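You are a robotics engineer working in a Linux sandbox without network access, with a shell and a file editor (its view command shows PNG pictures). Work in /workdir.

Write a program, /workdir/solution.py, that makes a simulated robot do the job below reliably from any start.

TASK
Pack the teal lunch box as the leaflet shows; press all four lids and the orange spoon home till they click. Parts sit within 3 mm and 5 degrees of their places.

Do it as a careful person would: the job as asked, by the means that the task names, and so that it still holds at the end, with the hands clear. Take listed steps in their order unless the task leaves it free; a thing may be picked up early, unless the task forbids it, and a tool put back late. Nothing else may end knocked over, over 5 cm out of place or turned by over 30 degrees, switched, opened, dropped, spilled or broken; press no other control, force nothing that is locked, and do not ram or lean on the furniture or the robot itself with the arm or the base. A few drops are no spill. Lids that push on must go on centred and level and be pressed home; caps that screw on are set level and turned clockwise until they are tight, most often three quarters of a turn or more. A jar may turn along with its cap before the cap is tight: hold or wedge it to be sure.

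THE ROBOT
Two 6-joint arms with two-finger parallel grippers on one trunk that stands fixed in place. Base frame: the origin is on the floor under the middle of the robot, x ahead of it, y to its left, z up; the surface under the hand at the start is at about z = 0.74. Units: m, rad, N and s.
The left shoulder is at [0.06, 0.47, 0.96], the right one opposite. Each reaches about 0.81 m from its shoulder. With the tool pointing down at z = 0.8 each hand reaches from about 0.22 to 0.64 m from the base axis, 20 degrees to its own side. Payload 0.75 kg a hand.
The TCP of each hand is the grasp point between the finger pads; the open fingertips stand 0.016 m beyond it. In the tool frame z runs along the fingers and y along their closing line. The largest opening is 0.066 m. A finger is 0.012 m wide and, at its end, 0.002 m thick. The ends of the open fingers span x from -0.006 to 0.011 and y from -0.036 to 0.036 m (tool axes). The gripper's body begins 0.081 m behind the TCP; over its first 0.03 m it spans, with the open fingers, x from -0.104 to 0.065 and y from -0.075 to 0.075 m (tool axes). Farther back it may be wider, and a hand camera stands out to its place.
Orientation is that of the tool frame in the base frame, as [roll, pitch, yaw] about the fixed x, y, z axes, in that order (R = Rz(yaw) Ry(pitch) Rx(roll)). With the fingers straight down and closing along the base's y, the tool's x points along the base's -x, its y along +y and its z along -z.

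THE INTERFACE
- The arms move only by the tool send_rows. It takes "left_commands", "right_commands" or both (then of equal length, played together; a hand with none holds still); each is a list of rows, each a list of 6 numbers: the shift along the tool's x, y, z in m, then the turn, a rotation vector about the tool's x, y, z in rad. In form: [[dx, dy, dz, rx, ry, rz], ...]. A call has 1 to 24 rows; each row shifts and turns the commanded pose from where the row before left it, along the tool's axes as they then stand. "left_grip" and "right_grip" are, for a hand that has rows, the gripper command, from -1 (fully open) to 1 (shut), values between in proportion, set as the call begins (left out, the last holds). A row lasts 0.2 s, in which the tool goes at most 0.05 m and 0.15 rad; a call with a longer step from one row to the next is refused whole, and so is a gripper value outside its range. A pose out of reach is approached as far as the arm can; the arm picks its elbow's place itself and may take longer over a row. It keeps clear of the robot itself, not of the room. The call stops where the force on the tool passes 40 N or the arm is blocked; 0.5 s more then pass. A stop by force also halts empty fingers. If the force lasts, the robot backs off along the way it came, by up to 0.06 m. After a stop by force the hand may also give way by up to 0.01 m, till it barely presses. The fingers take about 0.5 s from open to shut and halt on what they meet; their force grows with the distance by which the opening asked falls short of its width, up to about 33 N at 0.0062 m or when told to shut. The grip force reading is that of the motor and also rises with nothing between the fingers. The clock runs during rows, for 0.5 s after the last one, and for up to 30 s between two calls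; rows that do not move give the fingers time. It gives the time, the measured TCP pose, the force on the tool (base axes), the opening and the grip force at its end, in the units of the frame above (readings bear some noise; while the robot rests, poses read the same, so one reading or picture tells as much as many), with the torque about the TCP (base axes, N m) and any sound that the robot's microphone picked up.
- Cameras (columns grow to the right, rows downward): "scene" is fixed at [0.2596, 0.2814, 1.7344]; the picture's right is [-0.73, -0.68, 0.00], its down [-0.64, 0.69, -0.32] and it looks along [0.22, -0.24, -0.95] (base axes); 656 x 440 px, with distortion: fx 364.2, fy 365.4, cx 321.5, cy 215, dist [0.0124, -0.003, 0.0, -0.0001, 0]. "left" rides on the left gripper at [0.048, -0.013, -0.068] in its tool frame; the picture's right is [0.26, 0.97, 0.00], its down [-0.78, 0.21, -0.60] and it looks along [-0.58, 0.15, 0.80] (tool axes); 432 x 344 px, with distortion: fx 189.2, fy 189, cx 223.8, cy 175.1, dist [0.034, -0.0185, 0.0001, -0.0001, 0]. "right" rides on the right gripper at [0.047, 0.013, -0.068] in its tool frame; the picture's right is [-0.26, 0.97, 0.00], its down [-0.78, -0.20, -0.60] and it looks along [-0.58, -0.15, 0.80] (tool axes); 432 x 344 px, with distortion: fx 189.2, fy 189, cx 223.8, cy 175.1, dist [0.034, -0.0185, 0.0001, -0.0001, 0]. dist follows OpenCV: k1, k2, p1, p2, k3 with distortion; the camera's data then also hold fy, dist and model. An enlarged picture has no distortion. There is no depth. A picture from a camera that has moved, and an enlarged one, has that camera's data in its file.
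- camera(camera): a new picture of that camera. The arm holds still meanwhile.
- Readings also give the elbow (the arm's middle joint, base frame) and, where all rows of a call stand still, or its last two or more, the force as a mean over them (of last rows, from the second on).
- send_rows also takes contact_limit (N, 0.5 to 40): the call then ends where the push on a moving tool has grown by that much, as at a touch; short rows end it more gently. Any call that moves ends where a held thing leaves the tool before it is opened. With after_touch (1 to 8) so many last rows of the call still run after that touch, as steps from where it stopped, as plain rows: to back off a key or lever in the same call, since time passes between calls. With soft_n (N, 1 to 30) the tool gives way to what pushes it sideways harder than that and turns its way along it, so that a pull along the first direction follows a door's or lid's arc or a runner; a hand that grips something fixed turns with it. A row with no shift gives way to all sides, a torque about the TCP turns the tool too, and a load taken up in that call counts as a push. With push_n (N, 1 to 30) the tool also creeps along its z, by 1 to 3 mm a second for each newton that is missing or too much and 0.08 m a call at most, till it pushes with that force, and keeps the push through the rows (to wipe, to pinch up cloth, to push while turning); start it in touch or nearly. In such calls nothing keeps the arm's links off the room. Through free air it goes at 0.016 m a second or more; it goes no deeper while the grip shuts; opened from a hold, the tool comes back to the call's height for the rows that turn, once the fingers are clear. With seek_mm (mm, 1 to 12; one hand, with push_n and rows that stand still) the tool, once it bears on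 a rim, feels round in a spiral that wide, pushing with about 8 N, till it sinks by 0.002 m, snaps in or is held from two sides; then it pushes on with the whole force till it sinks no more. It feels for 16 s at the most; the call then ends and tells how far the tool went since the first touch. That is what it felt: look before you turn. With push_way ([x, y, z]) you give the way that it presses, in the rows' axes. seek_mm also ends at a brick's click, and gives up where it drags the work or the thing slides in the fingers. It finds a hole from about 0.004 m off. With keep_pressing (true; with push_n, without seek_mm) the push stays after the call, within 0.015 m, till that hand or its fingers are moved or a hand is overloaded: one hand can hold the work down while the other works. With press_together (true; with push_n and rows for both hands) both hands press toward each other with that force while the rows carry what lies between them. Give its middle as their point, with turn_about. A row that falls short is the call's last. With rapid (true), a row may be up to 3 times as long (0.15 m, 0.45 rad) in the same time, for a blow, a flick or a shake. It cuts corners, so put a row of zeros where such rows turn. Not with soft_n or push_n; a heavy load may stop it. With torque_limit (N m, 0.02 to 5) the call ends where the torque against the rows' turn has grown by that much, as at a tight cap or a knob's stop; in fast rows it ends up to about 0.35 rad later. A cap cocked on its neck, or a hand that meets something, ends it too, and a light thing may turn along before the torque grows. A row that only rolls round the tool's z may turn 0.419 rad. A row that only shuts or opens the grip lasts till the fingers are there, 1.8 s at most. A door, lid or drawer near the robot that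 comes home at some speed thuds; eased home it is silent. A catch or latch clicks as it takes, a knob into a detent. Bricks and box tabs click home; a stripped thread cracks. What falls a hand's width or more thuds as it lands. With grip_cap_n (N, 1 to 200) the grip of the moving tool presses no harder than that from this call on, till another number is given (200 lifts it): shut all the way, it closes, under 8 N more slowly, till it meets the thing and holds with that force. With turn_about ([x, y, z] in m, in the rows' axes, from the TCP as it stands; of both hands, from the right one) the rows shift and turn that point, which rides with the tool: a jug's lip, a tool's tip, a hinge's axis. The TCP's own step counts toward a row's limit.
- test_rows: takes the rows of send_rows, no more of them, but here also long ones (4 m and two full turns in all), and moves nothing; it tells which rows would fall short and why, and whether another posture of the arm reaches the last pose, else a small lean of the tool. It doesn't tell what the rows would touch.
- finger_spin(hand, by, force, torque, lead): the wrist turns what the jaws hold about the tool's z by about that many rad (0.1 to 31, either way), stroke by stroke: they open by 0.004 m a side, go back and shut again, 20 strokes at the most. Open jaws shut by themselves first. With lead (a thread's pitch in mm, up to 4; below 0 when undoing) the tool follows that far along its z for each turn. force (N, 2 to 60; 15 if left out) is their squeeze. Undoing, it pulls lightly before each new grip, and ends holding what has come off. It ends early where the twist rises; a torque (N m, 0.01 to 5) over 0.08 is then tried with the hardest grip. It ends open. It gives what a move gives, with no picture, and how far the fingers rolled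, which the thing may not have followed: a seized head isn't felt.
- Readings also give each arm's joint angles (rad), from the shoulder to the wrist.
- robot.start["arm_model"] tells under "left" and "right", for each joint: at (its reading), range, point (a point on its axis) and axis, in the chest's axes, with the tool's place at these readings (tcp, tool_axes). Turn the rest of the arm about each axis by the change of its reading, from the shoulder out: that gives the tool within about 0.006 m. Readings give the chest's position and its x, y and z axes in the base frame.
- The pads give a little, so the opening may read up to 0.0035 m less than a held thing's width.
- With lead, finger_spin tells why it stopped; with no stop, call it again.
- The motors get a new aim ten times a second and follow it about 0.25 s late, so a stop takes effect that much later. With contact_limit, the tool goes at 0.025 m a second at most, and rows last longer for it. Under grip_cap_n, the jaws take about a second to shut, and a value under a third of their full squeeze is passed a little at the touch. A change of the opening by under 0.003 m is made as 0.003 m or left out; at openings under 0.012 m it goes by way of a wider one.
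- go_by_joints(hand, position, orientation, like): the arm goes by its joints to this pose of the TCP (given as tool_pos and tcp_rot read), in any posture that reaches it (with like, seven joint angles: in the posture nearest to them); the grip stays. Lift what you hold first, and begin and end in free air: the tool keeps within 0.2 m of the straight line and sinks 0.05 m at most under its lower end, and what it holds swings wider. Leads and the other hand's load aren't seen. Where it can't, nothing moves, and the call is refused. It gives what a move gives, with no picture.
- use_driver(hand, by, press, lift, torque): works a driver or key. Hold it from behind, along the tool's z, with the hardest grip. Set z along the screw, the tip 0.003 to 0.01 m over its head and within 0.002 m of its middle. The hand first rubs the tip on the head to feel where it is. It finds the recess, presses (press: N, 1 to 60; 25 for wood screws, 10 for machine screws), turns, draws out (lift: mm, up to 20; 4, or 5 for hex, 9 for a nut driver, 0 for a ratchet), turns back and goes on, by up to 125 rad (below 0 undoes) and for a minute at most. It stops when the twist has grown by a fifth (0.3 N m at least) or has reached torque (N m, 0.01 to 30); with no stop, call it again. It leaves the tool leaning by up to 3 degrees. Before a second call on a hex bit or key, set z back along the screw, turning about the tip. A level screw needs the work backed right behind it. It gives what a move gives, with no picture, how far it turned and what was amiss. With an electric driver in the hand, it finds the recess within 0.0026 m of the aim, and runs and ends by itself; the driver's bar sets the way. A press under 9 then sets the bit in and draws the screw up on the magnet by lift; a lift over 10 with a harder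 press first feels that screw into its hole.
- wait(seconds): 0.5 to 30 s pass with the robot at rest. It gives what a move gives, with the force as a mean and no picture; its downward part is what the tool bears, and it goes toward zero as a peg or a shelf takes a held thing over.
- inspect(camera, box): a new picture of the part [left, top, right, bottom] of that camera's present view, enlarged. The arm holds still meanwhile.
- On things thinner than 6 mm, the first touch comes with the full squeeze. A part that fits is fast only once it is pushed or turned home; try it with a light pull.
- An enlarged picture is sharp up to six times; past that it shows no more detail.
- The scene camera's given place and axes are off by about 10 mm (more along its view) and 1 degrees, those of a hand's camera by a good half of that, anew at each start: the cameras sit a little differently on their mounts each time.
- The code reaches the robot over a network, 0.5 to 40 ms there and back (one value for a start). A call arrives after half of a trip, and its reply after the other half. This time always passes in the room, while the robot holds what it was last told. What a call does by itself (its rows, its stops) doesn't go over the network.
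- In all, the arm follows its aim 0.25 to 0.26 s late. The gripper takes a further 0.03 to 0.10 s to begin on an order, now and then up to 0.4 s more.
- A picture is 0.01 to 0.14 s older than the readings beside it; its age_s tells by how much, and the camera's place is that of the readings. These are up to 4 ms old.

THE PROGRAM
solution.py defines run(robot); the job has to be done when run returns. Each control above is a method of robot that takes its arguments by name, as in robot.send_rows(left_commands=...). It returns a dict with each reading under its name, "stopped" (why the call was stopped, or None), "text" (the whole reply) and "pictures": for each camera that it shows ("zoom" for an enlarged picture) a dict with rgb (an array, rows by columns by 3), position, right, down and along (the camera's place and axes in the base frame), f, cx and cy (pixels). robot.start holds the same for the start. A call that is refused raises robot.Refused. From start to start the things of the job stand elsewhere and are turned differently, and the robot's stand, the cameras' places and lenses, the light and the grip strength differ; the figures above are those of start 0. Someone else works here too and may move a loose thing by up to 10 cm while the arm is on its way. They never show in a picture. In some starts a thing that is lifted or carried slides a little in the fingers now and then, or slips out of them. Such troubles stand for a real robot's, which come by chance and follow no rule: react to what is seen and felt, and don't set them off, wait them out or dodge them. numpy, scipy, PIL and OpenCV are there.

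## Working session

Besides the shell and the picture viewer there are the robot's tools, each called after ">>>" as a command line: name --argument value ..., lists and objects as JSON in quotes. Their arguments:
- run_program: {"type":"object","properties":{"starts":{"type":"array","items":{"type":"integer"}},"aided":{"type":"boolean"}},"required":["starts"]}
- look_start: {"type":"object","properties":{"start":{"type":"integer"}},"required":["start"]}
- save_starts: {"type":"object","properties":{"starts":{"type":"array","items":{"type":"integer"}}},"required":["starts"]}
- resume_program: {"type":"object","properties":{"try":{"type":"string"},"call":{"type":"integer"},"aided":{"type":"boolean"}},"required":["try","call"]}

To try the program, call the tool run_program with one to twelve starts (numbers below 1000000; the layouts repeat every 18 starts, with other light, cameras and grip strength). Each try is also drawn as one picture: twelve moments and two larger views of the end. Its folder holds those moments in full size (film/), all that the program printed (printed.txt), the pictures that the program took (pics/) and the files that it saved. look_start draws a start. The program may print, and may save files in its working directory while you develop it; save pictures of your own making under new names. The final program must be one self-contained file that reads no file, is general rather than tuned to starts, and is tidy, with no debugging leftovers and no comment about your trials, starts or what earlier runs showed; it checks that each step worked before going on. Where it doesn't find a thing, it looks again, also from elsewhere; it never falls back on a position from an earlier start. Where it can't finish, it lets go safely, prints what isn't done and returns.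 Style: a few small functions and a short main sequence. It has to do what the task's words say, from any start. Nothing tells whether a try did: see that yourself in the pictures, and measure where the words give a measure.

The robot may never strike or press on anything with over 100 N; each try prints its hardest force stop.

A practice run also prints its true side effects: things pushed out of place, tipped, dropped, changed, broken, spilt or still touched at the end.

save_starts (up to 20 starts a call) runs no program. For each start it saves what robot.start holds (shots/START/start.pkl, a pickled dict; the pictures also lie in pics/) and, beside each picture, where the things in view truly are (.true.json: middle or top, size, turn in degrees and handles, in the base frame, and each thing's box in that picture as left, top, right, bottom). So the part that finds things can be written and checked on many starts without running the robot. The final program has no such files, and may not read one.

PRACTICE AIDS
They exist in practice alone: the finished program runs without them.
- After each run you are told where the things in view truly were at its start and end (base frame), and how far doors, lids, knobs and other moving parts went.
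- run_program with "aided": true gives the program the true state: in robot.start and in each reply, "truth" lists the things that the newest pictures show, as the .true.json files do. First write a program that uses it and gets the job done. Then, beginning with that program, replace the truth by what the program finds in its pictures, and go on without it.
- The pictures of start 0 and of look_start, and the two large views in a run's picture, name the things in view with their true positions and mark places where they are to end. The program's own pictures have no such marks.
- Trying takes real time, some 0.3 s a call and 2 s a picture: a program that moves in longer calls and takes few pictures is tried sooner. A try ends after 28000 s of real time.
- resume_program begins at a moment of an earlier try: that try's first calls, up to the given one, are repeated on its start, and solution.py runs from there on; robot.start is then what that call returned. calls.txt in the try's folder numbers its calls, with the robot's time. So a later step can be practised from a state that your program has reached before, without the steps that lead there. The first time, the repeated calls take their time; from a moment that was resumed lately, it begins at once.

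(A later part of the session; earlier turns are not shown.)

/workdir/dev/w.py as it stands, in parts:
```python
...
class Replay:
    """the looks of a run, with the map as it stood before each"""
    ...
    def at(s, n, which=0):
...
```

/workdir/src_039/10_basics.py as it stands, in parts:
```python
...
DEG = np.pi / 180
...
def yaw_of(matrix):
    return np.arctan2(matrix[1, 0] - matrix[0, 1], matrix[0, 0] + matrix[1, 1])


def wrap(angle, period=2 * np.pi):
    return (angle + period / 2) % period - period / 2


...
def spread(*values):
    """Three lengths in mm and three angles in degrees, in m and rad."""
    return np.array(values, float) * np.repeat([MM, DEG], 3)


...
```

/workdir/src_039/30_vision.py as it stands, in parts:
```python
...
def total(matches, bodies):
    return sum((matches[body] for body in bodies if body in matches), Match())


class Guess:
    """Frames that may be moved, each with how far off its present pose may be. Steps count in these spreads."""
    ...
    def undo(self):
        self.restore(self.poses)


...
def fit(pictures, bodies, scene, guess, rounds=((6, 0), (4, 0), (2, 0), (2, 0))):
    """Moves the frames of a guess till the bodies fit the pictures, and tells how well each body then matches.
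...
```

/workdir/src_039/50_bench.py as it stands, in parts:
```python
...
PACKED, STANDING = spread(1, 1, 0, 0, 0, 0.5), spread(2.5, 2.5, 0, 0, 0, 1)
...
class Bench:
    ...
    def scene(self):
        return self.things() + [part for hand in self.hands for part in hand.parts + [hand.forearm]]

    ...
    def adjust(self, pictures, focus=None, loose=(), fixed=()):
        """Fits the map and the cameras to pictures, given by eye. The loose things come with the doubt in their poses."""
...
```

View /workdir/runs/040_start148/film.png

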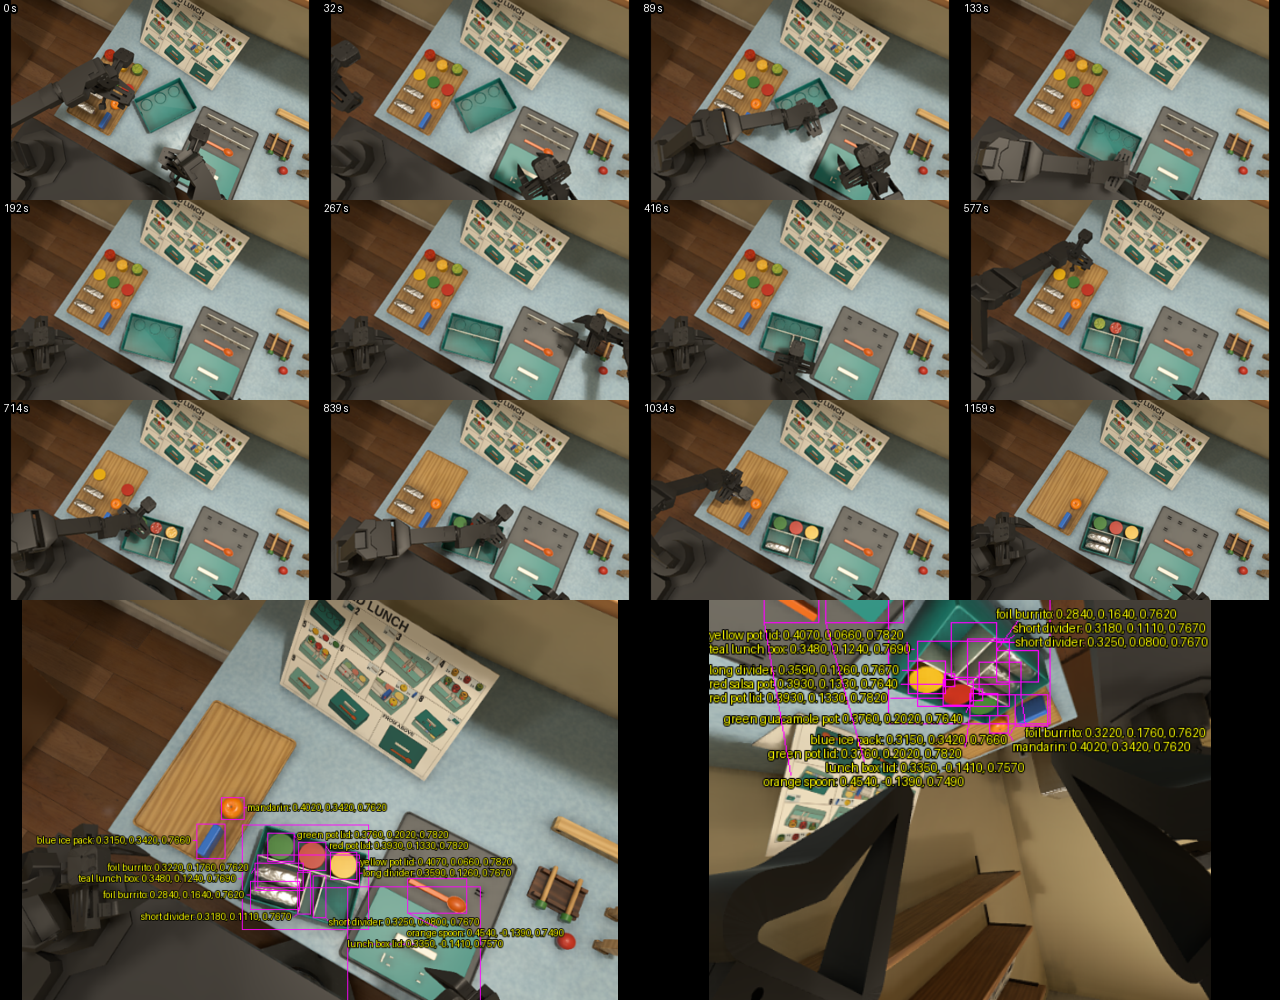

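View /workdir/runs/040_start151/film.png

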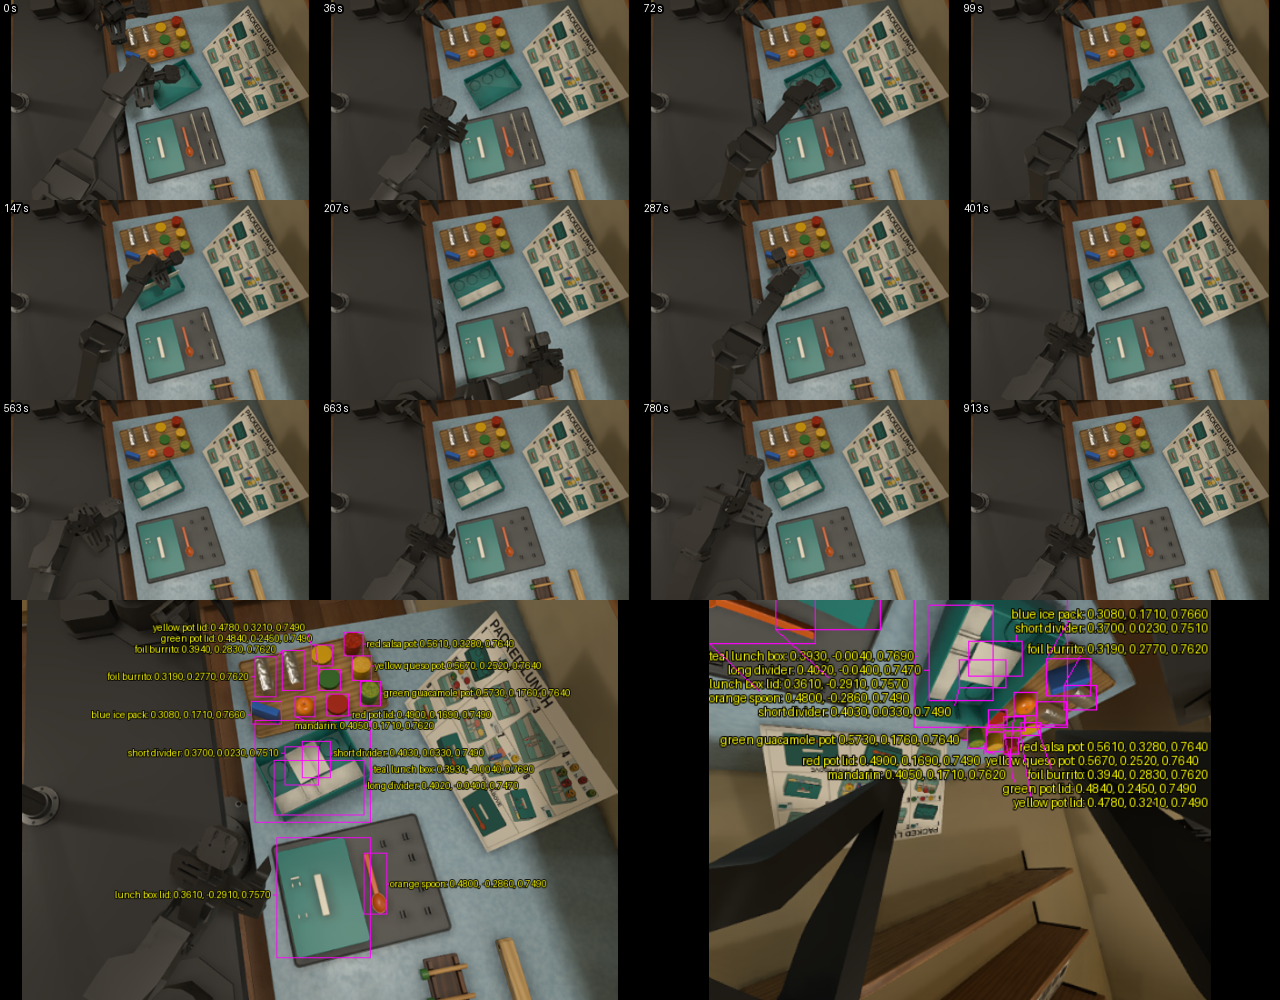

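View /workdir/runs/040_start159/film.png

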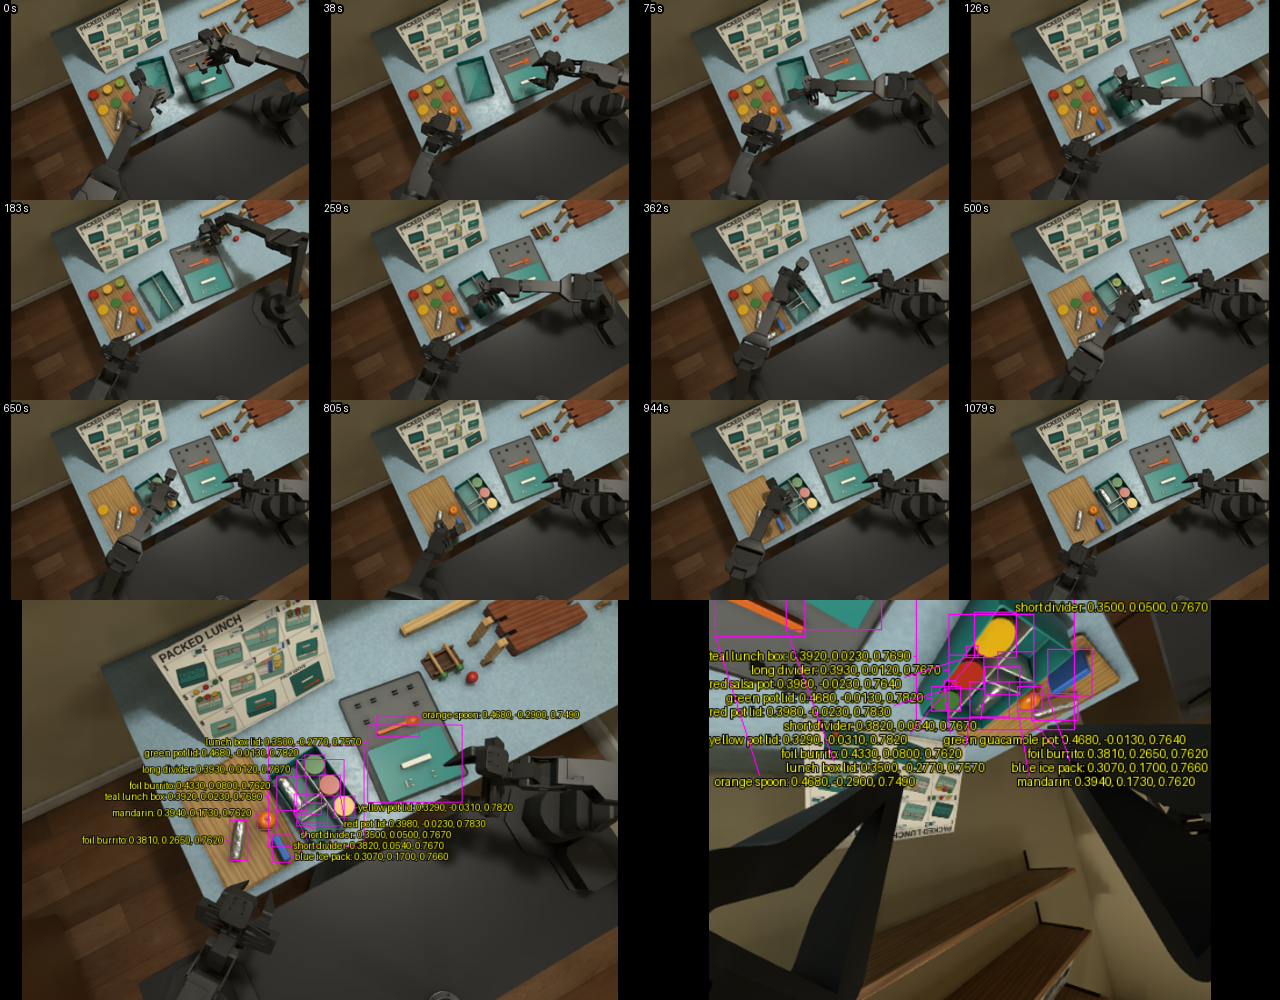

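```bash
cd /workdir && cat dev/rec.py; cat dev/w.py; cat dev/none.py; ls dev
```

```text
import pickle, time, os, traceback
np.set_printoptions(precision=2, suppress=True, linewidth=220)
LOG = open('log.txt', 'w'); U = spread(1, 1, 1, 1, 1, 1); TAP = None; T0 = time.time()
import builtins
def say(*a): builtins.print(f'[{len(TAP.log)} {TAP.time:.0f} {time.time() - T0:.0f}]', *a, file=LOG, flush=True)
class Tap:
    """records every call"""
    def __init__(s, robot):
        s.r = robot; s.start = robot.start; s.Refused = robot.Refused; s.log = [('start', {}, dict(robot.start), None)]; s.tag = None; s.truth = {}; s.time = 0; s.limit = 2600; s.seen = {}; s.see(robot.start)
    def see(s, r):
        if r.get('truth'): s.truth = r['truth']; s.seen.update({x['name']: [x] for x in s.truth})
    def __getattr__(s, name):
        def f(**kw):
            if s.time > s.limit: raise TimeoutError
            r = getattr(s.r, name)(**kw); s.log.append((name, kw, r, s.tag)); s.see(r); s.time = r.get('time', s.time)
            odd = {k: v for k, v in r.items() if v is not None and ('out of reach' in k or not k.startswith(('left', 'right', 'chest'))) and 'times;' not in k and 'allow a turn' not in k and 'so far' not in k and k not in ('text', 'truth', 'pictures', 'time')}
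            if odd or any(w in r.get('text', '') for w in ('click', 'thud', 'sound', 'heard')): say('   !!', odd, [l for l in r['text'].split('\n') if any(w in l for w in ('click', 'thud', 'sound', 'heard'))])
            return r
        return f
    def save(s): pickle.dump(s.log, open('log.pkl', 'wb'))
def overlay(P, bodies, scene, k=2, reach=2, gamma=0.75):
    im = (255 * (np.clip(P.rgb, 0, 255) / 255) ** gamma).astype(np.uint8)
    im = cv2.resize(im, None, fx=k, fy=k, interpolation=cv2.INTER_CUBIC)
    for l in trace(P, bodies, scene, fine=True):
        e, c = find_edges(P, l, reach); j = (np.abs(e) + 99 * (c == 0)).argmin(1); m, c = e[np.arange(len(j)), j], c[np.arange(len(j)), j]; px = P.project(apply(l.body.pose, l.points))[0]
        for u, mm, cc in zip(px, m, c):
            col = (0, 255, 0) if cc > 0 and abs(mm) < 0.6 else (255, 255, 0) if cc > 0 and abs(mm) < 1.3 else (255, 0, 0) if cc > 0 else (255, 0, 255)
            cv2.circle(im, tuple(np.round(((u + .5) * k - .5) * 8).astype(int)), 9, col, -1, cv2.LINE_AA, 3)
    return im
def short(n): return ''.join(w[:3] for w in n.split())
def state(b):
    fr = b.kit + [f for h in (*b.hands, b.overhead) for f in (h.tool, h.camera)]
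    return dict(frames=[(f.local.copy(), fr.index(f.parent) if f.parent else None, f.found) for f in fr], names=[t.name for t in b.kit], over=b.overhead.doubt,
                hands=[dict(bias=h.bias.copy(), memories=h.memories[-1:], doubt=h.doubt, q=h.q.copy(), width=h.width, load=b.kit.index(h.load) if h.load else None, arm=h.forearm.local, trim=h.trim.copy(), command=h.command.copy()) for h in b.hands])
STATES = []
def versus(b, thing, host):
    """map and truth: thing in the host's frame"""
    def true(t):
        c = [x for x in TAP.truth if x['name'] == t.name] or getattr(TAP, 'seen', {}).get(t.name) if t is host else [x for x in TAP.truth if x['name'] == t.name]
        if not c: return None
        x = min(c, key=lambda x: norm(t.pose[:2, 3] - SHIFT[0] - x['centre'][:2])); return flat(*x['centre'], x['yaw'] * DEG)
    SHIFT = [np.zeros(2)]; h = true(host)
    if h is None: return ''
    SHIFT[0] = host.pose[:2, 3] - h[:2, 3]; a = true(thing)
    if a is None or h is None: return ''
    m = inv(h) @ a
    c = lambda t: pose((t.points.min(0) + t.points.max(0)) / 2); e = inv(host.pose @ c(host)) @ thing.pose @ c(thing)
    return f'true {m[:3, 3] / MM} yaw {yaw_of(m) / DEG:.0f} tilt {[x.get("tilt") for x in TAP.truth if x["name"] == thing.name]} map-true {(e - m)[:3, 3] / MM}'
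def spy():
    g = globals(); adjust = Bench.adjust
    def adjust2(b, pictures, focus=None, loose=(), fixed=()):
        before = {h: h.tool.local for h in pictures}; n = len(TAP.log); STATES.append((n, TAP.tag, [h.side for h in pictures], focus and b.kit.index(focus), {b.kit.index(k): v for k, v in dict(loose).items()}, state(b)))
        M = adjust(b, pictures, focus, loose, fixed)
        say('  look', *[f'{h.side[0]} {offset(before[h], h.tool.local) / U}' for h in pictures], ' '.join(f'{short(t.name)}:{m.share:.2f}/{m.count}' for t, m in M.items() if m.count > 9))
        for h, P in pictures.items():
            cv2.imwrite(f'v{n:04d}{h.side[0]}.jpg', overlay(P, b.things() + h.fingers, b.scene())[..., ::-1])
            if h.load: say('    in hand', h.load.local[:3, 3] / MM, Rotation.from_matrix(h.load.local[:3, :3]).as_euler('xyz') / DEG, ' in box', offset(np.eye(4), inv(b.box.pose) @ h.load.pose) / U, versus(b, h.load, b.box))
        return M
    Bench.adjust = adjust2
    swoop = Arm.swoop
    def swoop2(h, top, goal, spot, wrist):
        n = len(TAP.log); swoop(h, top, goal, spot, wrist); say('  swoop', len(TAP.log) - n, offset(goal @ pose(spot), h.read @ pose(spot)) / U, 'dq', (h.q[3:] - wrist) * 1000)
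    tv = g['travel']
    def tv2(b, h, goal):
        r = h.reading(goal); tv(b, h, goal); say('  swoop travel', h.side[0], offset(r, h.read) / U)
    g['travel'] = tv2
    Arm.swoop = swoop2
    lower = Hand.lower
    def lower2(h, spot, *goals):
        ok = lower(h, spot, *goals); say('  lower', ok, offset(goals[-1] @ pose(spot), h.tool.pose @ pose(spot)) / U); return ok
    Hand.lower = lower2
    press = Arm.press
    def press2(h, *a, **k):
        r = h.read; n = len(TAP.log); ok = press(h, *a, **k); say('  press', offset(r, h.read) / U, ' '.join('%.1f:%.0f%s' % ((x[2][h.side + '_tool_pos'][2] - r[2, 3]) / MM, x[2][h.side + '_force'][2], '*' * bool(x[2].get('heard'))) for x in TAP.log[n:])); return ok
    Arm.press = press2
    wr = Hand.wriggle
    def wr2(h, spot, goal, sway):
        wr(h, spot, goal, sway); say('  wriggle', offset(goal @ pose(spot), h.tool.pose @ pose(spot)) / U)
    Hand.wriggle = wr2
    slid = Bench.has_slid
    def slid2(b, h, P):
        l = h.load.local; r = slid(b, h, P)
        if r: say('SLID', offset(l, h.load.local) / U)
        return r
    Bench.has_slid = slid2
    g['print'] = lambda *a: say('TROUBLE', *a)
    cs = g['check_seat']
    def cs2(b, job):
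        try: cs(b, job)
        finally: say('END', job.thing.name, np.array(job.misfit()) / U[[0, 0, 3]], 'done' * job.done, versus(b, job.thing, b.box))
    g['check_seat'] = cs2
    grip = Hand.grip
    def grip2(h, w, *a):
        grip(h, w, *a); say(f'  grip {h.side[0]} {w / MM:.1f} -> {h.width / MM:.1f}', TAP.log[-1][2][h.side + '_grip_force'])
    Hand.grip = grip2
    def traced(name, show):
        f = g[name]
        def f2(*a, **k):
            say(name, *[x.thing.name if isinstance(x, Job) else getattr(x, 'name', getattr(x, 'side', '')) for x in a[1:]]); t = time.process_time()
            r = f(*a, **k)
            if show: say(' ', name, '->', show(r, *a), f'cpu {time.process_time() - t:.1f}')
            return r
        g[name] = f2
    def eul(m): return f'{apply(m, TIP) / MM} {Rotation.from_matrix(m[:3, :3] @ about_y(np.pi)).as_euler("yxz") / DEG}'
    for name, show in dict(seek=lambda r, *a: r, find_again=None, tamp=None, put_back=None, fetch=None, deliver=None, take_stock=None, choose_grip=lambda r, *a: (eul(r[0]), eul(r[1])[-16:]), choose_seat=lambda r, *a: (round(yaw_of(r[0]) / DEG), round(r[1] / MM, 1)),
                           choose_stand=lambda r, b, *a: (b.box.pose[:2, 3] / MM, round(yaw_of(b.box.pose) / DEG), r and (r[0].side, eul(r[1]), r[3][:2, 3] / MM, round(yaw_of(r[3]) / DEG)))).items():
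        if name in g: traced(name, show)
real_run = globals().get('run')
def main(R):
    g = globals(); pk = g['pack']
    def pk2(b, job, rest): R.tag = job.thing.name; return pk(b, job, rest)
    g['pack'] = pk2
    real_run(R)
def run(robot):
    global TAP
    TAP = Tap(robot); spy()
    try: main(TAP)
    except Exception: say(traceback.format_exc())
    finally: TAP.save(); pickle.dump(STATES, open('states.pkl', 'wb')); say('cpu', time.process_time())
# offline helpers on top of the real sources
import sys, glob, pickle, time, json, os
sys.path.insert(0, '/workdir/dev')
from sheet import load, pic, mosaic, sheet
for f in sorted(glob.glob('/workdir/src/*.py')): exec(compile(open(f).read(), f, 'exec'))
exec(open('/workdir/dev/rec.py').read().replace("open('log.txt', 'w')", "sys.stdout").replace('def run(', 'def run_('))
def given(p): return pose(p['position'], Rotation.from_matrix(np.array([p['right'], p['down'], p['along']]).T).as_matrix())
draw = overlay
def ms(M): return ' '.join(f'{short(b.name)}:{m.share:.2f}/{m.count}' for b, m in M.items() if m.count)
def eul(m): return f'{apply(m, TIP) / MM} {Rotation.from_matrix(m[:3, :3] @ about_y(np.pi)).as_euler("yxz") / DEG}'
def true_bench(s):
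    """a bench with the map filled from the truth of a saved start"""
    class F: start = pickle.load(open(f'/workdir/shots/{s}/start.pkl', 'rb'))
    tr = json.load(open(glob.glob(f'/workdir/shots/{s}/pics/*scene.true.json')[0])); tr = tr if isinstance(tr, list) else tr.get('things', tr)
    b = Bench(F); jobs = list_jobs(b); tr = list(tr)
    for t in b.kit[:]:
        x = next(x for x in tr if x['name'] == t.name); tr.remove(x)
        t.local = flat(*x['centre'][:2], TABLE + .004 * (t is not b.box), x['yaw'] * DEG); t.found = True
    tray = b.add('tray', tray_shape(268, 'dark'), 180); tray.local = jobs[0].thing.local @ at(0, -83, -4)
    board = b.add('board', tray_shape(228, 'wood'), 180)
    pots = np.mean([j.thing.pose[:3, 3] for j in jobs[3:6]], 0); P = sorted((j.thing.pose[:2, 3] for j in jobs[3:6]), key=lambda p: p[1]); y = np.arctan2(*(P[2] - P[0])[::-1]) + np.pi
    board.local = flat(*pots[:2], TABLE, y) @ at(0, -133)
    for t, w, i in ((tray, 268, -1), (board, 228, 1)):
        t.found = True; u = b.add('surroundings', surroundings_shape(w, i)); u.parent, u.found = t, True
    b.trays = [board, tray]
    return b, jobs
class Replay:
    """the looks of a run, with the map as it stood before each"""
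    def __init__(s, run):
        s.L = pickle.load(open(f'/workdir/runs/{run}/log.pkl', 'rb')); s.S = pickle.load(open(f'/workdir/runs/{run}/states.pkl', 'rb'))
    def at(s, n, which=0):
        global TAP
        e = [x for x in s.S if x[0] == n][which]; st = e[-1]
        class F: start = s.L[0][2]
        b = Bench(F); jobs = list_jobs(b)
        for nm in st['names'][len(b.kit):]:
            if nm == 'surroundings': b.add(nm, surroundings_shape(*((228, 1) if b.kit[-1].name == 'board' else (268, -1))))
            else: b.add(nm, tray_shape(*((228, 'wood') if nm == 'board' else (268, 'dark'))), 180)
        fr = b.kit + [f for h in (*b.hands, b.overhead) for f in (h.tool, h.camera)]; b.overhead.doubt = st.get('over', 1); b.trays = [t for t in b.kit if t.name in ('board', 'tray')]
        for h, d in zip(b.hands, st['hands']):
            h.__dict__.update(d); h.load = b.kit[d['load']] if d['load'] is not None else None; h.read = h.forward(h.q); h.forearm.local = d.get('arm', h.forearm.local)
            for f, w in zip(h.fingers, (1, -1)): f.local = pose((0, w * h.width / 2, 0))
        for f, (l, p, fo) in zip(fr, st['frames']): f.local, f.parent, f.found = l, fr[p] if p is not None else None, fo
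        P = {}
        for side in e[2]:
            h = getattr(b, side.replace('scene', 'overhead')); r = [x[2] for x in s.L[:n] if x[0] == 'inspect' and x[1]['camera'] == side][-1]; P[h] = Picture(r['pictures']['zoom'], h.camera)
        class T: truth = ([x[2]['truth'] for x in s.L[:n] if x[2].get('truth')] or [[]])[-1]; log = []; time = 0
        TAP = T
        focus = b.kit[e[3]] if len(e) > 5 and e[3] is not None else None
        return b, jobs, P, focus, {b.kit[k]: v for k, v in e[-2].items()}
def views(b, P, k=2): return [overlay(p, b.things() + h.fingers, b.scene(), k) for h, p in P.items()]
def save(ims, cols=2):
    w = min(864, 1728 // cols); ims = [cv2.resize(i, (w, w * 688 // 864), interpolation=cv2.INTER_AREA) for i in ims]
    while len(ims) % cols: ims.append(ims[0] * 0)
    cv2.imwrite('/workdir/pics/a.png', np.vstack([np.hstack(ims[i:i + cols]) for i in range(0, len(ims), cols)])[..., ::-1])
def track(run, lo, hi, side, spot=TIP, frame=None):
    """the read pose after each call, against the first, in the box's axes"""
    R = Replay(run); n = max(x[0] for x in R.S if x[0] <= lo); b = R.at(n, -1)[0]; h = getattr(b, side); A = b.box.pose[:3, :3]; first = None
    if h.load is not None and spot is TIP: spot = apply(h.load.local, h.load.middle)
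    for i in range(lo - 1, hi):
        nm, kw, r, _ = R.L[i]
        if side + '_tool_pos' not in r: continue
        Arm.note(h, r); m = h.read @ pose(spot)
        if first is None: first = m; q0 = h.q
        o = offset(first, m); print(i + 1, nm[:4], len(kw.get(side + '_commands', [])), o[:3] @ A / MM, o[3:] @ A / DEG, 'dq', np.round((h.q - q0) * 1000).astype(int), 'F', np.array(r[side + '_force']) @ A, round(r[side + '_grip_width'] / MM, 1), r.get('heard') or '')
def follow(run, lo, hi, side, name, near=None):
    """the true pose of a thing in the box after each call, beside the read fingertips"""
    L = pickle.load(open(f'/workdir/runs/{run}/log.pkl', 'rb')); first = None; box = None
    for i in range(hi):
        nm, kw, r, _ = L[i]; T = r.get('truth') or []
        box = next((x for x in T if x['name'] == 'teal lunch box'), box)
        if i < lo - 1 or nm != 'send_rows': continue
        B = flat(*box['centre'][:2], TABLE, box['yaw'] * DEG); A = B[:3, :3]
        tip = apply(pose(r[side + '_tool_pos'], Rotation.from_euler('xyz', r[side + '_tcp_rot']).as_matrix()), TIP)
        if first is None: first = tip
        c = sorted((x for x in T if x['name'] == name), key=lambda x: norm(tip[:2] - x['centre'][:2]))[:1]
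        print(i + 1, len(kw.get(side + '_commands', [])), 'tip', (tip - first) @ A / MM, 'w %.1f' % (r[side + '_grip_width'] / MM), 'F', np.array(r[side + '_force']) @ A, *[f"thing {apply(inv(B), x['centre']) / MM} {x['yaw'] - box['yaw']:.0f} t{x.get('tilt')}" for x in c], 'box', box['centre'][:2])
def joints(run, lo, hi, side):
    """commanded and read joints, call by call"""
    R = Replay(run); e = max((x for x in R.S if x[0] <= lo), key=lambda x: x[0]); n = e[0]; b = R.at(n, -1)[0]; h = getattr(b, side); cmd = h.command; q0 = h.q; print('trim', (h.trim * 1000).round().astype(int).tolist(), 'q', q0)
    for i in range(n, hi):
        nm, kw, r, _ = R.L[i]
        if side + '_commands' not in kw: continue
        for row in kw[side + '_commands']: cmd = cmd @ pose(row[:3], turn(row[3:]))
        Arm.note(h, r)
        if i >= lo - 1: print(i + 1, len(kw[side + '_commands']), 'aim', np.round((h.solve(cmd) - q0) * 1000).astype(int), 'q', np.round((h.q - q0) * 1000).astype(int), 'aim-q', np.round((h.solve(cmd) - h.q) * 1000).astype(int), apply(h.read, TIP) / MM)

a1.py
a2.py
best.pkl
bur.py
cams5.pkl
cams5b.pkl
cams5c.pkl
cams8.pkl
data
drops.py
e1.py
e10.py
e11.py
e12.py
e13.py
e14.py
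e15.py
e16.py
e16b.py
e17.py
e2.py
e20.py
e21.py
e22.py
e23.py
e24.py
e3.py
e4.py
e5.py
e6.py
e7.py
e8.py
e9.py
ed.py
explib.py
fingersets.pkl
g1.py
g10.py
g2.py
g3.py
g4.py
g5.py
g6.py
g7.py
g8.py
g9.py
geo.py
k.py
leaf.py
mand.py
none.py
old_arm.py
old_basics.py
old_colour.py
old_vision.py
ortho.py
rec.py
rows6.pkl
rs.py
sheet.py
slips.py
smoke.py
soft.py
spoon.py
t1.py
t10.py
t11.py
t12.py
t13.py
t14.py
t15.py
t16.py
t2.py
t3.py
t5.py
t6.py
t7.py
t8.py
t9.py
t_lead.py
traycheck.py
v.py
w.py
```

```bash
cd /workdir && cat dev/slips.py | head -40; cat dev/drops.py | head -40; ls runs | awk -F_ '{print $1}' | uniq -c | tail -22; python3 dev/slips.py 2>&1 | tail -50
```

```text
import pickle, glob, sys, re, numpy as np
for d in sys.argv[1:]:
    L = pickle.load(open(f'/workdir/runs/{d}/log.pkl', 'rb'))
    for i, (name, kw, r, tag) in enumerate(L):
        if 'left the tool' in str(r.get('stopped')):
            side = 'left' if 'left hand' in r['stopped'] else 'right'
            j = max(k for k in range(i) if L[k][1].get(side + '_grip') == 1)
            p0, p = np.array(L[j][2][side + '_tool_pos']), np.array(r[side + '_tool_pos'])
            after = None
            for k in range(i + 1, min(i + 25, len(L))):
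                c = [x for x in L[k][2].get('truth') or [] if x['name'] == tag]
                if c and L[k][0] == 'inspect': after = [(np.round(x['centre'], 3).tolist(), x.get('tilt')) for x in c]; break
            print(d, i, tag, f'{r["time"] - L[j][2]["time"]:.1f}s', 'moved', ((p - p0) * 1000).round(), 'heard', r.get('heard'), 'at', p.round(3), after)
import pickle, glob, sys, numpy as np
def inbox(T, name):
    box = next((x for x in T if x['name'] == 'teal lunch box'), None)
    if not box: return []
    a = np.radians(box['yaw']); R = np.array([[np.cos(a), np.sin(a)], [-np.sin(a), np.cos(a)]])
    return [(np.r_[R @ (np.array(x['centre'][:2]) - box['centre'][:2]) * 1000, x['centre'][2] * 1000 - 762], x.get('tilt'), box['yaw']) for x in T if x['name'] == name]
for run in sys.argv[1:]:
  for d in sorted(glob.glob(f'/workdir/runs/{run}*/log.pkl')):
    L = pickle.load(open(d, 'rb'))
    for i, (n, kw, r, tag) in enumerate(L):
        if tag == 'foil burrito' and -0.5 < kw.get('left_grip', 9) < 0:
            b = [c for k in range(i - 1, i - 4, -1) for c in inbox(L[k][2].get('truth') or [], tag) if c[0][2] > 8]
            if not b or abs(b[0][0][0] + 53) > 10: continue
            a = [c for k in range(i + 3, min(i + 12, len(L))) if L[k][0] == 'inspect' for c in inbox(L[k][2].get('truth') or [], tag) if abs(c[0][1] - b[0][0][1]) < 12 and abs(c[0][0] - b[0][0][0]) < 12]
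            if not a: continue
            pr = next(L[k][2] for k in range(i - 1, 0, -1) if 'left_tool_pos' in L[k][2])
            g = next(k for k in range(i - 1, 0, -1) if L[k][1].get('left_grip') == 1)
            tp = np.array(L[g][2]['left_tool_pos'])
            def near(k): 
                c = [x for x in L[k][2].get('truth') or [] if x['name'] == tag]
                return min(c, key=lambda x: np.linalg.norm(tp[:2] - x['centre'][:2])).get('tilt') if c else None
            dp = (np.array(r['left_tool_pos']) - pr['left_tool_pos']) * 1000
            print(d.split('/')[-2], i, 'boxyaw', b[0][2], 'held', b[0][0].round(1), 'tilts', near(g - 4), near(g - 1), near(g), b[0][1], 'drop', (a[0][0] - b[0][0])[:2].round(1), 'w', round(pr['left_grip_width'] * 1000, 1), round(r['left_grip_width'] * 1000, 1), 'toolmove', dp.round(1))
      1 005
      1 006
      2 007
      1 008
      1 009
      4 024
      8 025
     12 026
      1 027
     12 028
      8 029
      4 030
      1 031
      1 032
      6 033
     12 034
     12 035
      2 036
     12 037
     12 038
     12 039
     12 040
```

View /workdir/runs/040_start155/film/11_1712s.png

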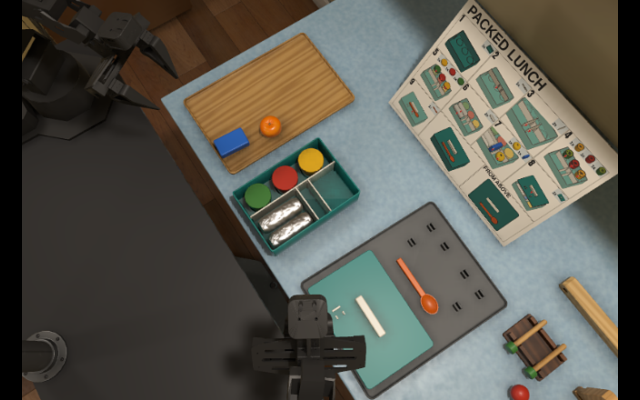

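```bash
cd /workdir && sed -n 1,110p runs/040_start151/calls.txt | awk '{printf "%s:%s:%s  ", $1,$2,substr($4,1,4)} END {print ""}'; ls runs/040_start151/pics | head -70 | grep png | tr '\n' ' '
```

```text
1:0.1:insp  2:0.1:insp  3:4.5:send  4:5.2:go_b  5:9.6:send  6:10.3:go_b  7:10.3:insp  8:14.1:send  9:14.8:go_b  10:14.8:insp  11:15.0:insp  12:19.3:send  13:20.0:go_b  14:20.0:insp  15:23.8:send  16:24.5:go_b  17:24.5:insp  18:25.7:send  19:28.8:send  20:29.6:go_b  21:29.6:insp  22:35.7:send  23:36.4:go_b  24:36.4:insp  25:36.7:insp  26:41.6:send  27:42.4:go_b  28:42.4:insp  29:46.0:send  30:46.8:go_b  31:46.8:insp  32:48.1:send  33:51.4:send  34:52.2:go_b  35:52.2:insp  36:57.4:insp  37:58.0:insp  38:61.2:send  39:65.3:send  40:66.1:go_b  41:66.1:insp  42:67.4:send  43:68.5:send  44:69.7:send  45:71.6:send  46:72.8:send  47:73.9:send  48:75.4:send  49:78.4:send  50:81.0:send  51:81.7:go_b  52:81.7:insp  53:85.3:send  54:85.3:insp  55:86.8:send  56:87.8:send  57:88.5:send  58:89.8:send  59:93.6:send  60:94.9:send  61:96.0:send  62:97.3:send  63:98.6:send  64:100.6:send  65:102.7:send  66:103.5:go_b  67:107.4:send  68:108.1:go_b  69:108.1:insp  70:113.2:send  71:117.6:send  72:118.3:go_b  73:118.3:insp  74:120.6:send  75:123.8:send  76:123.8:insp  77:125.8:send  78:126.7:send  79:127.6:send  80:128.9:send  81:131.5:send  82:136.3:send  83:137.0:go_b  84:137.0:insp  85:137.0:insp  86:140.2:send  87:143.3:send  88:143.3:insp  89:143.3:insp  90:146.6:send  91:150.3:send  92:154.6:send  93:154.6:insp  94:154.6:insp  95:155.7:send  96:156.6:send  97:161.3:send  98:162.9:send  99:163.8:send  100:165.3:send  101:166.3:send  102:167.2:send  103:167.9:send  104:167.9:insp  105:167.9:insp  106:169.8:send  107:171.1:send  108:173.1:send  109:175.0:send  110:176.5:send  
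000_left.png 000_right.png 000_scene.png 001_zoom.png 002_zoom.png 009_zoom.png 012_zoom.png 013_zoom.png 017_zoom.png 021_zoom.png 026_zoom.png 030_zoom.png 031_zoom.png 035_zoom.png 039_zoom.png 044_zoom.png 045_zoom.png 047_zoom.png 052_zoom.png 065_zoom.png 068_zoom.png 086_zoom.png 091_zoom.png 095_zoom.png 105_zoom.png 106_zoom.png 109_zoom.png 110_zoom.png 116_zoom.png 117_zoom.png 128_zoom.png 129_zoom.png 136_zoom.png 137_zoom.png 142_zoom.png 
```

```bash
cd /workdir && ./p <<'EOF'
import cv2, numpy as np
names = ['009','012','013','044','052','065','068','086','105']
ims = []
for n in names:
    im = cv2.imread(f'/workdir/runs/040_start151/pics/{n}_zoom.png'); print(n, im.shape)
    im = (255*(im/255)**0.7).astype(np.uint8)
    im = cv2.resize(im, (540, 430)); cv2.putText(im, n, (5, 20), 0, 0.7, (0,255,255), 2); ims.append(im)
cv2.imwrite('/workdir/pics/a.png', np.vstack([np.hstack(ims[i:i+3]) for i in (0,3,6)]))
EOF
python3 dev/slips.py $(cd runs; ls -d 02[4-9]_* 03[0-9]_* | while read d; do [ -f $d/log.pkl ] && echo $d; done) 2>&1 | cut -c1-220 | tail -50
```

```text
009 (444, 656, 3)
012 (343, 432, 3)
013 (444, 656, 3)
044 (343, 432, 3)
052 (343, 432, 3)
065 (343, 432, 3)
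068 (343, 432, 3)
086 (444, 656, 3)
105 (343, 432, 3)
024_start9 103 None 3.3s moved [ 1. -1. 26.] heard None at [0.484 0.039 0.807] None
024_start9 425 None 5.6s moved [-5.  2. 64.] heard None at [0.478 0.04  0.841] None
024_start9 665 None 4.5s moved [-2.  2. 92.] heard None at [0.499 0.038 0.873] None
024_start9 675 None 5.6s moved [ 7. -2. 26.] heard None at [0.503 0.041 0.807] None
025_start0 693 lunch box lid 6.3s moved [ 3.  9. 91.] heard None at [ 0.368 -0.286  0.864] [([0.366, -0.295, 0.757], 0)]
025_start8 543 foil burrito 5.0s moved [-19. -99.  87.] heard None at [0.422 0.313 0.864] [([0.444, 0.411, 0.762], 2), ([0.337, 0.122, 0.762], 2)]
026_start119 507 foil burrito 39.5s moved [ -20. -302.   38.] heard None at [ 0.305 -0.003  0.816] [([0.399, 0.305, 0.762], 2), ([0.3, -0.001, 0.762], 2)]
026_start120 619 foil burrito 3.3s moved [ 1. -1. 26.] heard None at [0.426 0.338 0.806] [([0.424, 0.34, 0.762], 2), ([0.271, 0.074, 0.762], 2)]
028_start106 408 yellow queso pot 4.9s moved [-47. -88.  87.] heard None at [0.548 0.317 0.873] [([0.587, 0.389, 0.764], 0)]
028_start34 318 short divider 391.3s moved [-333.  124.  125.] heard None at [0.245 0.029 0.915] [([0.334, 0.032, 0.774], 2), ([0.311, 0.054, 0.773], 2)]
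034_start55 483 foil burrito 4.0s moved [ -8. -30.  91.] heard None at [0.324 0.269 0.868] [([0.406, 0.304, 0.762], 2), ([0.33, 0.305, 0.762], 2)]
035_start78 248 red salsa pot 4.9s moved [-45. -81.  89.] heard None at [0.524 0.25  0.876] [([0.565, 0.327, 0.764], 0)]
036_start88 205 green guacamole pot 4.6s moved [-30. -15.  89.] heard None at [0.564 0.314 0.873] [([0.594, 0.325, 0.764], 0)]
036_start88 605 blue ice pack 2.1s moved [-0. -1. 21.] heard None at [0.342 0.332 0.819] [([0.339, 0.325, 0.766], 0)]
037_start97 522 foil burrito 6.2s moved [   6. -175.   89.] heard None at [0.322 0.099 0.866] [([0.394, 0.283, 0.762], 2), ([0.335, 0.185, 0.791], 49)]
038_start129 525 foil burrito 3.2s moved [ 3. -1. 27.] heard None at [0.385 0.443 0.806] [([0.455, 0.447, 0.762], 2), ([0.381, 0.448, 0.762], 2)]
038_start130 250 green guacamole pot 4.8s moved [-45. -29.  89.] heard None at [0.538 0.31  0.873] [([0.583, 0.356, 0.764], 0)]
038_start130 717 lunch box lid 8.2s moved [-8. 19. 91.] heard None at [ 0.326 -0.142  0.863] [([0.329, -0.155, 0.757], 0)]
038_start134 481 foil burrito 2.6s moved [-1.  1. 23.] heard None at [0.354 0.366 0.8  ] [([0.439, 0.416, 0.762], 2), ([0.352, 0.364, 0.762], 4)]
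039_start138 617 blue ice pack 2.1s moved [-1. -0. 20.] heard None at [0.324 0.235 0.817] [([0.322, 0.235, 0.766], 0)]
039_start138 643 blue ice pack 3.9s moved [-2. -6. 90.] heard None at [0.322 0.228 0.887] [([0.32, 0.2, 0.759], 79)]
039_start140 572 foil burrito 4.8s moved [ 11. -38.  88.] heard None at [0.352 0.268 0.87 ] [([0.411, 0.305, 0.762], 2), ([0.339, 0.307, 0.762], 2)]
```

View /workdir/pics/a.png

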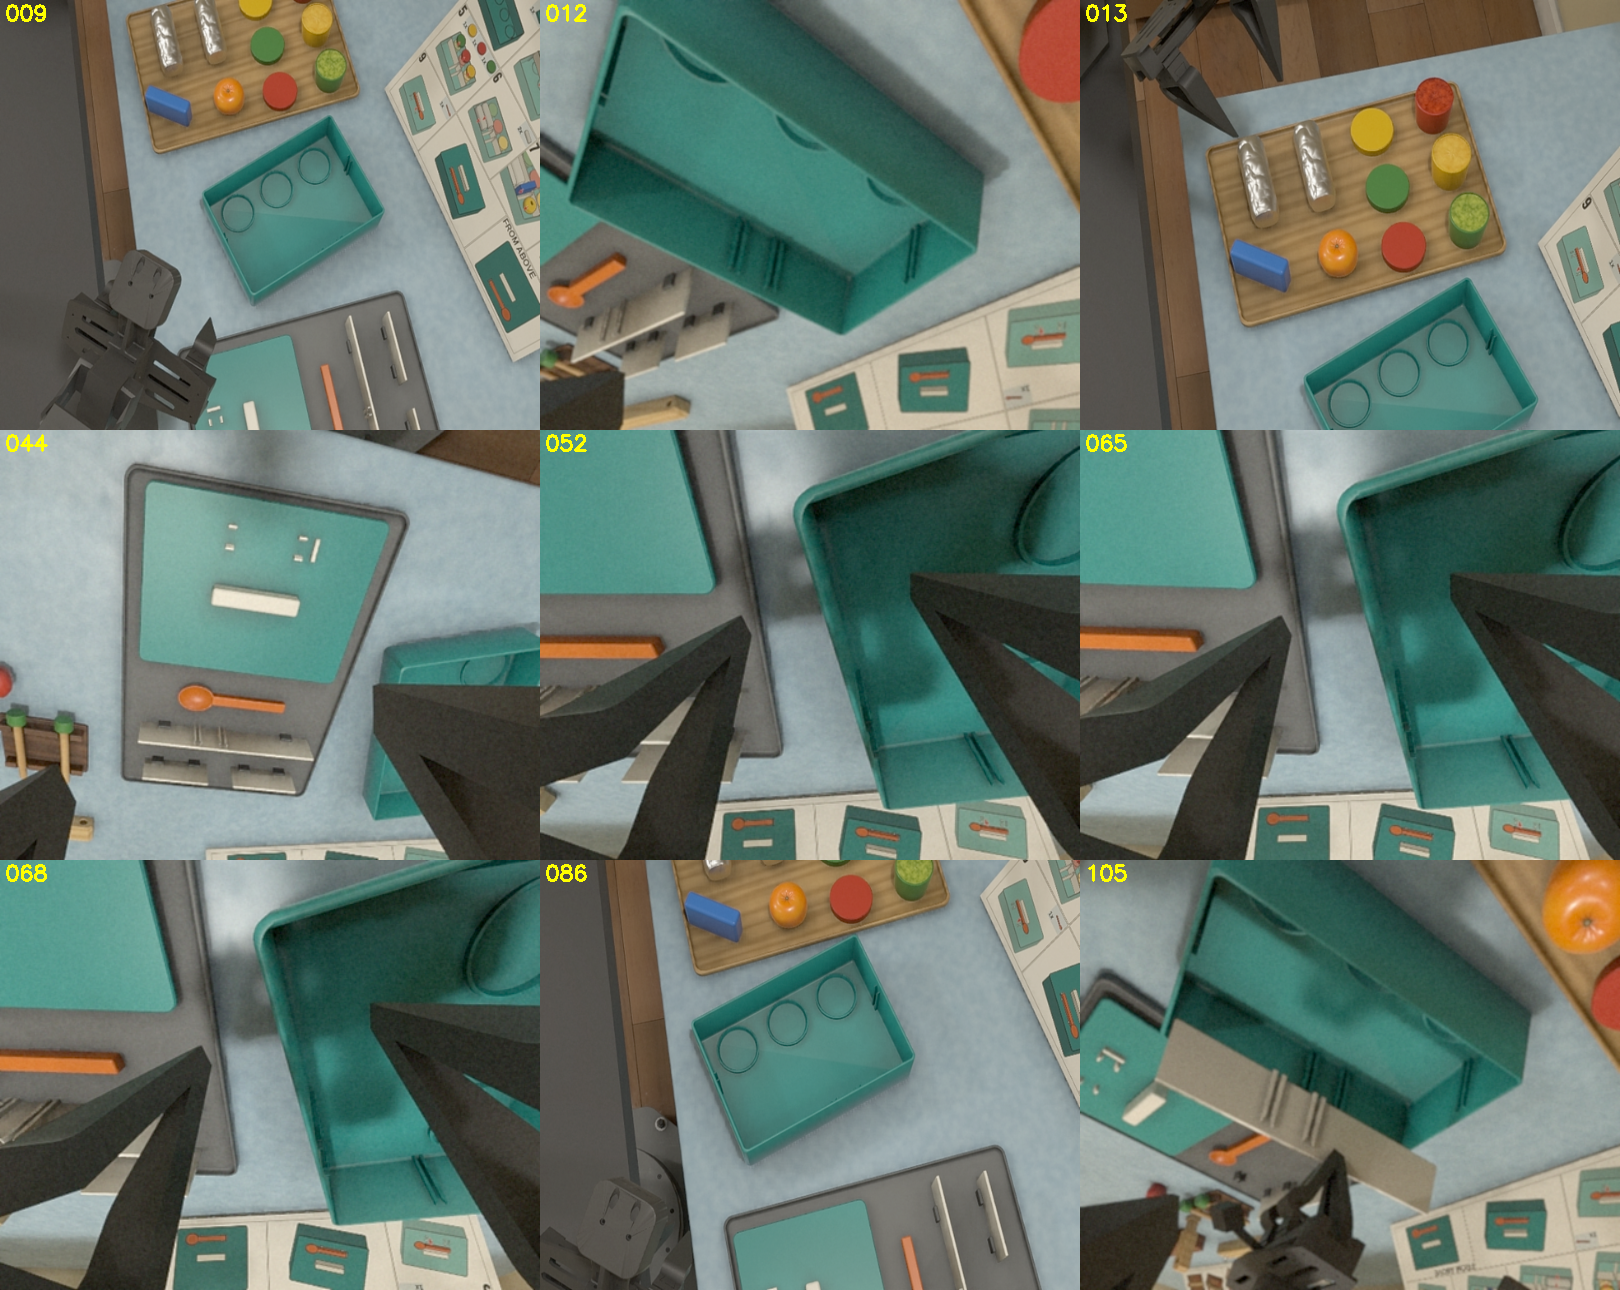

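```bash
cd /workdir && grep -l "other way round" runs/0[23]*/log.txt | while read f; do echo $f $(grep "other way round" $f | cut -c1-100); done; cat > /tmp/flip.py <<'EOF'
from w import *
import sys
for d in sorted(glob.glob('/workdir/runs/03[5789]_*/log.pkl'))[int(sys.argv[1])::2]:
    run = d.split('/')[-2]; R = Replay(run)
    tr = next(x for x in R.L[0][2]['truth'] if x['name'] == 'teal lunch box')
    out = []
    # first overhead look after the box is found, and the looks at the end of the survey
    S = [e for e in R.S if e[1] is None and e[-1]['frames'][0][2]]
    for e in S[:1] + S[-2:]:
        b, jobs, P, focus, loose = R.at(e[0], [x for x in R.S if x[0] == e[0]].index(e) if False else 0) if False else R.at(e[0], -1)
        b.adjust(P, b.box); res = []
        first = b.box.local
        for l in (first, first @ at(yaw=180)):
            b.box.local = l; g = Guess({b.box: PACKED, **{eye.tool: eye.spread() for eye in P}})
            res.append(total(fit(P.values(), [b.box], b.scene(), g), [b.box]).merit); g.undo()
        out.append(f"{e[2][0][0]}:{res[0] - res[1]:.0f}")
    print(run, 'err %.0f' % (wrap(yaw_of(first) - tr['yaw'] * DEG) / DEG), *out, flush=True)
EOF
(PYTHONPATH=dev OMP_NUM_THREADS=1 python3 /tmp/flip.py 0 > /tmp/f0.txt 2>&1 &  PYTHONPATH=dev OMP_NUM_THREADS=1 python3 /tmp/flip.py 1 > /tmp/f1.txt 2>&1; wait); cat /tmp/f0.txt /tmp/f1.txt | sort | awk '{printf "%s | ", $0} NR%3==0 {print ""}'
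```

```text
runs/034_start70/log.txt [100 169 219] TROUBLE long divider: the long divider lies the other way round
    from sheet import load, pic, mosaic, sheet |     from sheet import load, pic, mosaic, sheet |     from w import * | 
    from w import * |     import pickle, numpy as np, cv2 |     import pickle, numpy as np, cv2 | 
  File "/tmp/flip.py", line 1, in <module> |   File "/tmp/flip.py", line 1, in <module> |   File "/workdir/dev/sheet.py", line 1, in <module> | 
  File "/workdir/dev/sheet.py", line 1, in <module> |   File "/workdir/dev/w.py", line 4, in <module> |   File "/workdir/dev/w.py", line 4, in <module> | 
ModuleNotFoundError: No module named 'cv2' | ModuleNotFoundError: No module named 'cv2' | Traceback (most recent call last): | 
Traceback (most recent call last): | 
```

```bash
cd /workdir && cat p; (sed 's/int(sys.argv\[1\])/0/' /tmp/flip.py | OMP_NUM_THREADS=1 ./p > /tmp/f0.txt 2>&1 & sed 's/int(sys.argv\[1\])/1/' /tmp/flip.py | OMP_NUM_THREADS=1 ./p > /tmp/f1.txt 2>&1; wait); cat /tmp/f0.txt /tmp/f1.txt | sort | awk '{printf "%s | ", $0} NR%3==0 {print ""}'
```

```text
#!/bin/bash
# runs python from stdin with dev/v.py loaded; removes the old picture first
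cd /workdir; rm -f pics/a.png; { echo "import sys; sys.path.insert(0,'/workdir/dev')"; cat; } > /tmp/a$$.py; OMP_NUM_THREADS=1 python3 /tmp/a$$.py; rm /tmp/a$$.py
035_start73 err -1 s:143 l:177 r:28 | 035_start75 err -0 s:137 l:179 r:55 | 035_start76 err -0 s:144 l:190 r:66 | 
035_start78 err -1 s:128 l:204 r:13 | 035_start79 err -1 s:162 l:109 r:84 | 035_start80 err 1 s:142 l:162 r:10 | 
035_start81 err 1 s:158 l:170 r:20 | 035_start83 err -1 s:92 l:177 r:3 | 035_start84 err -1 s:206 l:160 r:26 | 
035_start86 err 0 s:122 l:221 r:38 | 035_start87 err -1 s:190 l:236 r:-0 | 035_start88 err -0 s:144 l:180 r:142 | 
037_start100 err -1 s:156 l:218 r:62 | 037_start102 err -1 s:141 l:182 r:14 | 037_start103 err 1 s:148 l:158 r:56 | 
037_start105 err -1 s:136 l:242 r:47 | 037_start90 err 0 s:148 l:198 r:84 | 037_start92 err 0 s:158 l:176 r:12 | 
037_start93 err -0 s:145 l:157 r:69 | 037_start94 err -1 s:135 l:189 r:136 | 037_start95 err 1 s:138 l:198 r:30 | 
037_start97 err 0 s:142 l:119 r:134 | 037_start98 err 1 s:184 l:186 r:51 | 037_start99 err -0 s:129 l:188 r:28 | 
038_start124 err 0 s:132 l:142 r:75 | 038_start125 err -1 s:132 l:162 r:26 | 038_start126 err -0 s:150 l:186 r:95 | 
038_start127 err -2 s:84 l:176 r:121 | 038_start128 err -0 s:132 l:164 r:33 | 038_start129 err 0 s:160 l:191 r:102 | 
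038_start130 err 1 s:129 l:197 r:9 | 038_start131 err -0 s:144 l:173 r:16 | 038_start132 err 0 s:101 l:168 r:13 | 
038_start133 err -0 s:154 l:112 r:84 | 038_start134 err 1 s:126 l:164 r:16 | 038_start135 err 1 s:157 l:172 r:47 | 
039_start136 err -1 s:176 l:242 r:108 | 039_start137 err -1 s:151 l:146 r:-1 | 039_start138 err -0 s:150 l:198 r:46 | 
039_start139 err -0 s:147 l:183 r:26 | 039_start140 err -0 s:106 l:222 r:28 | 039_start141 err -0 s:130 l:211 r:102 | 
039_start142 err 1 s:136 l:174 r:90 | 039_start143 err 1 s:125 l:152 r:54 | 039_start144 err 1 s:146 l:176 r:71 | 
039_start145 err -0 s:168 l:182 r:2 | 039_start146 err 0 s:146 l:209 r:2 | 039_start147 err -1 s:149 l:187 r:56 | 
```

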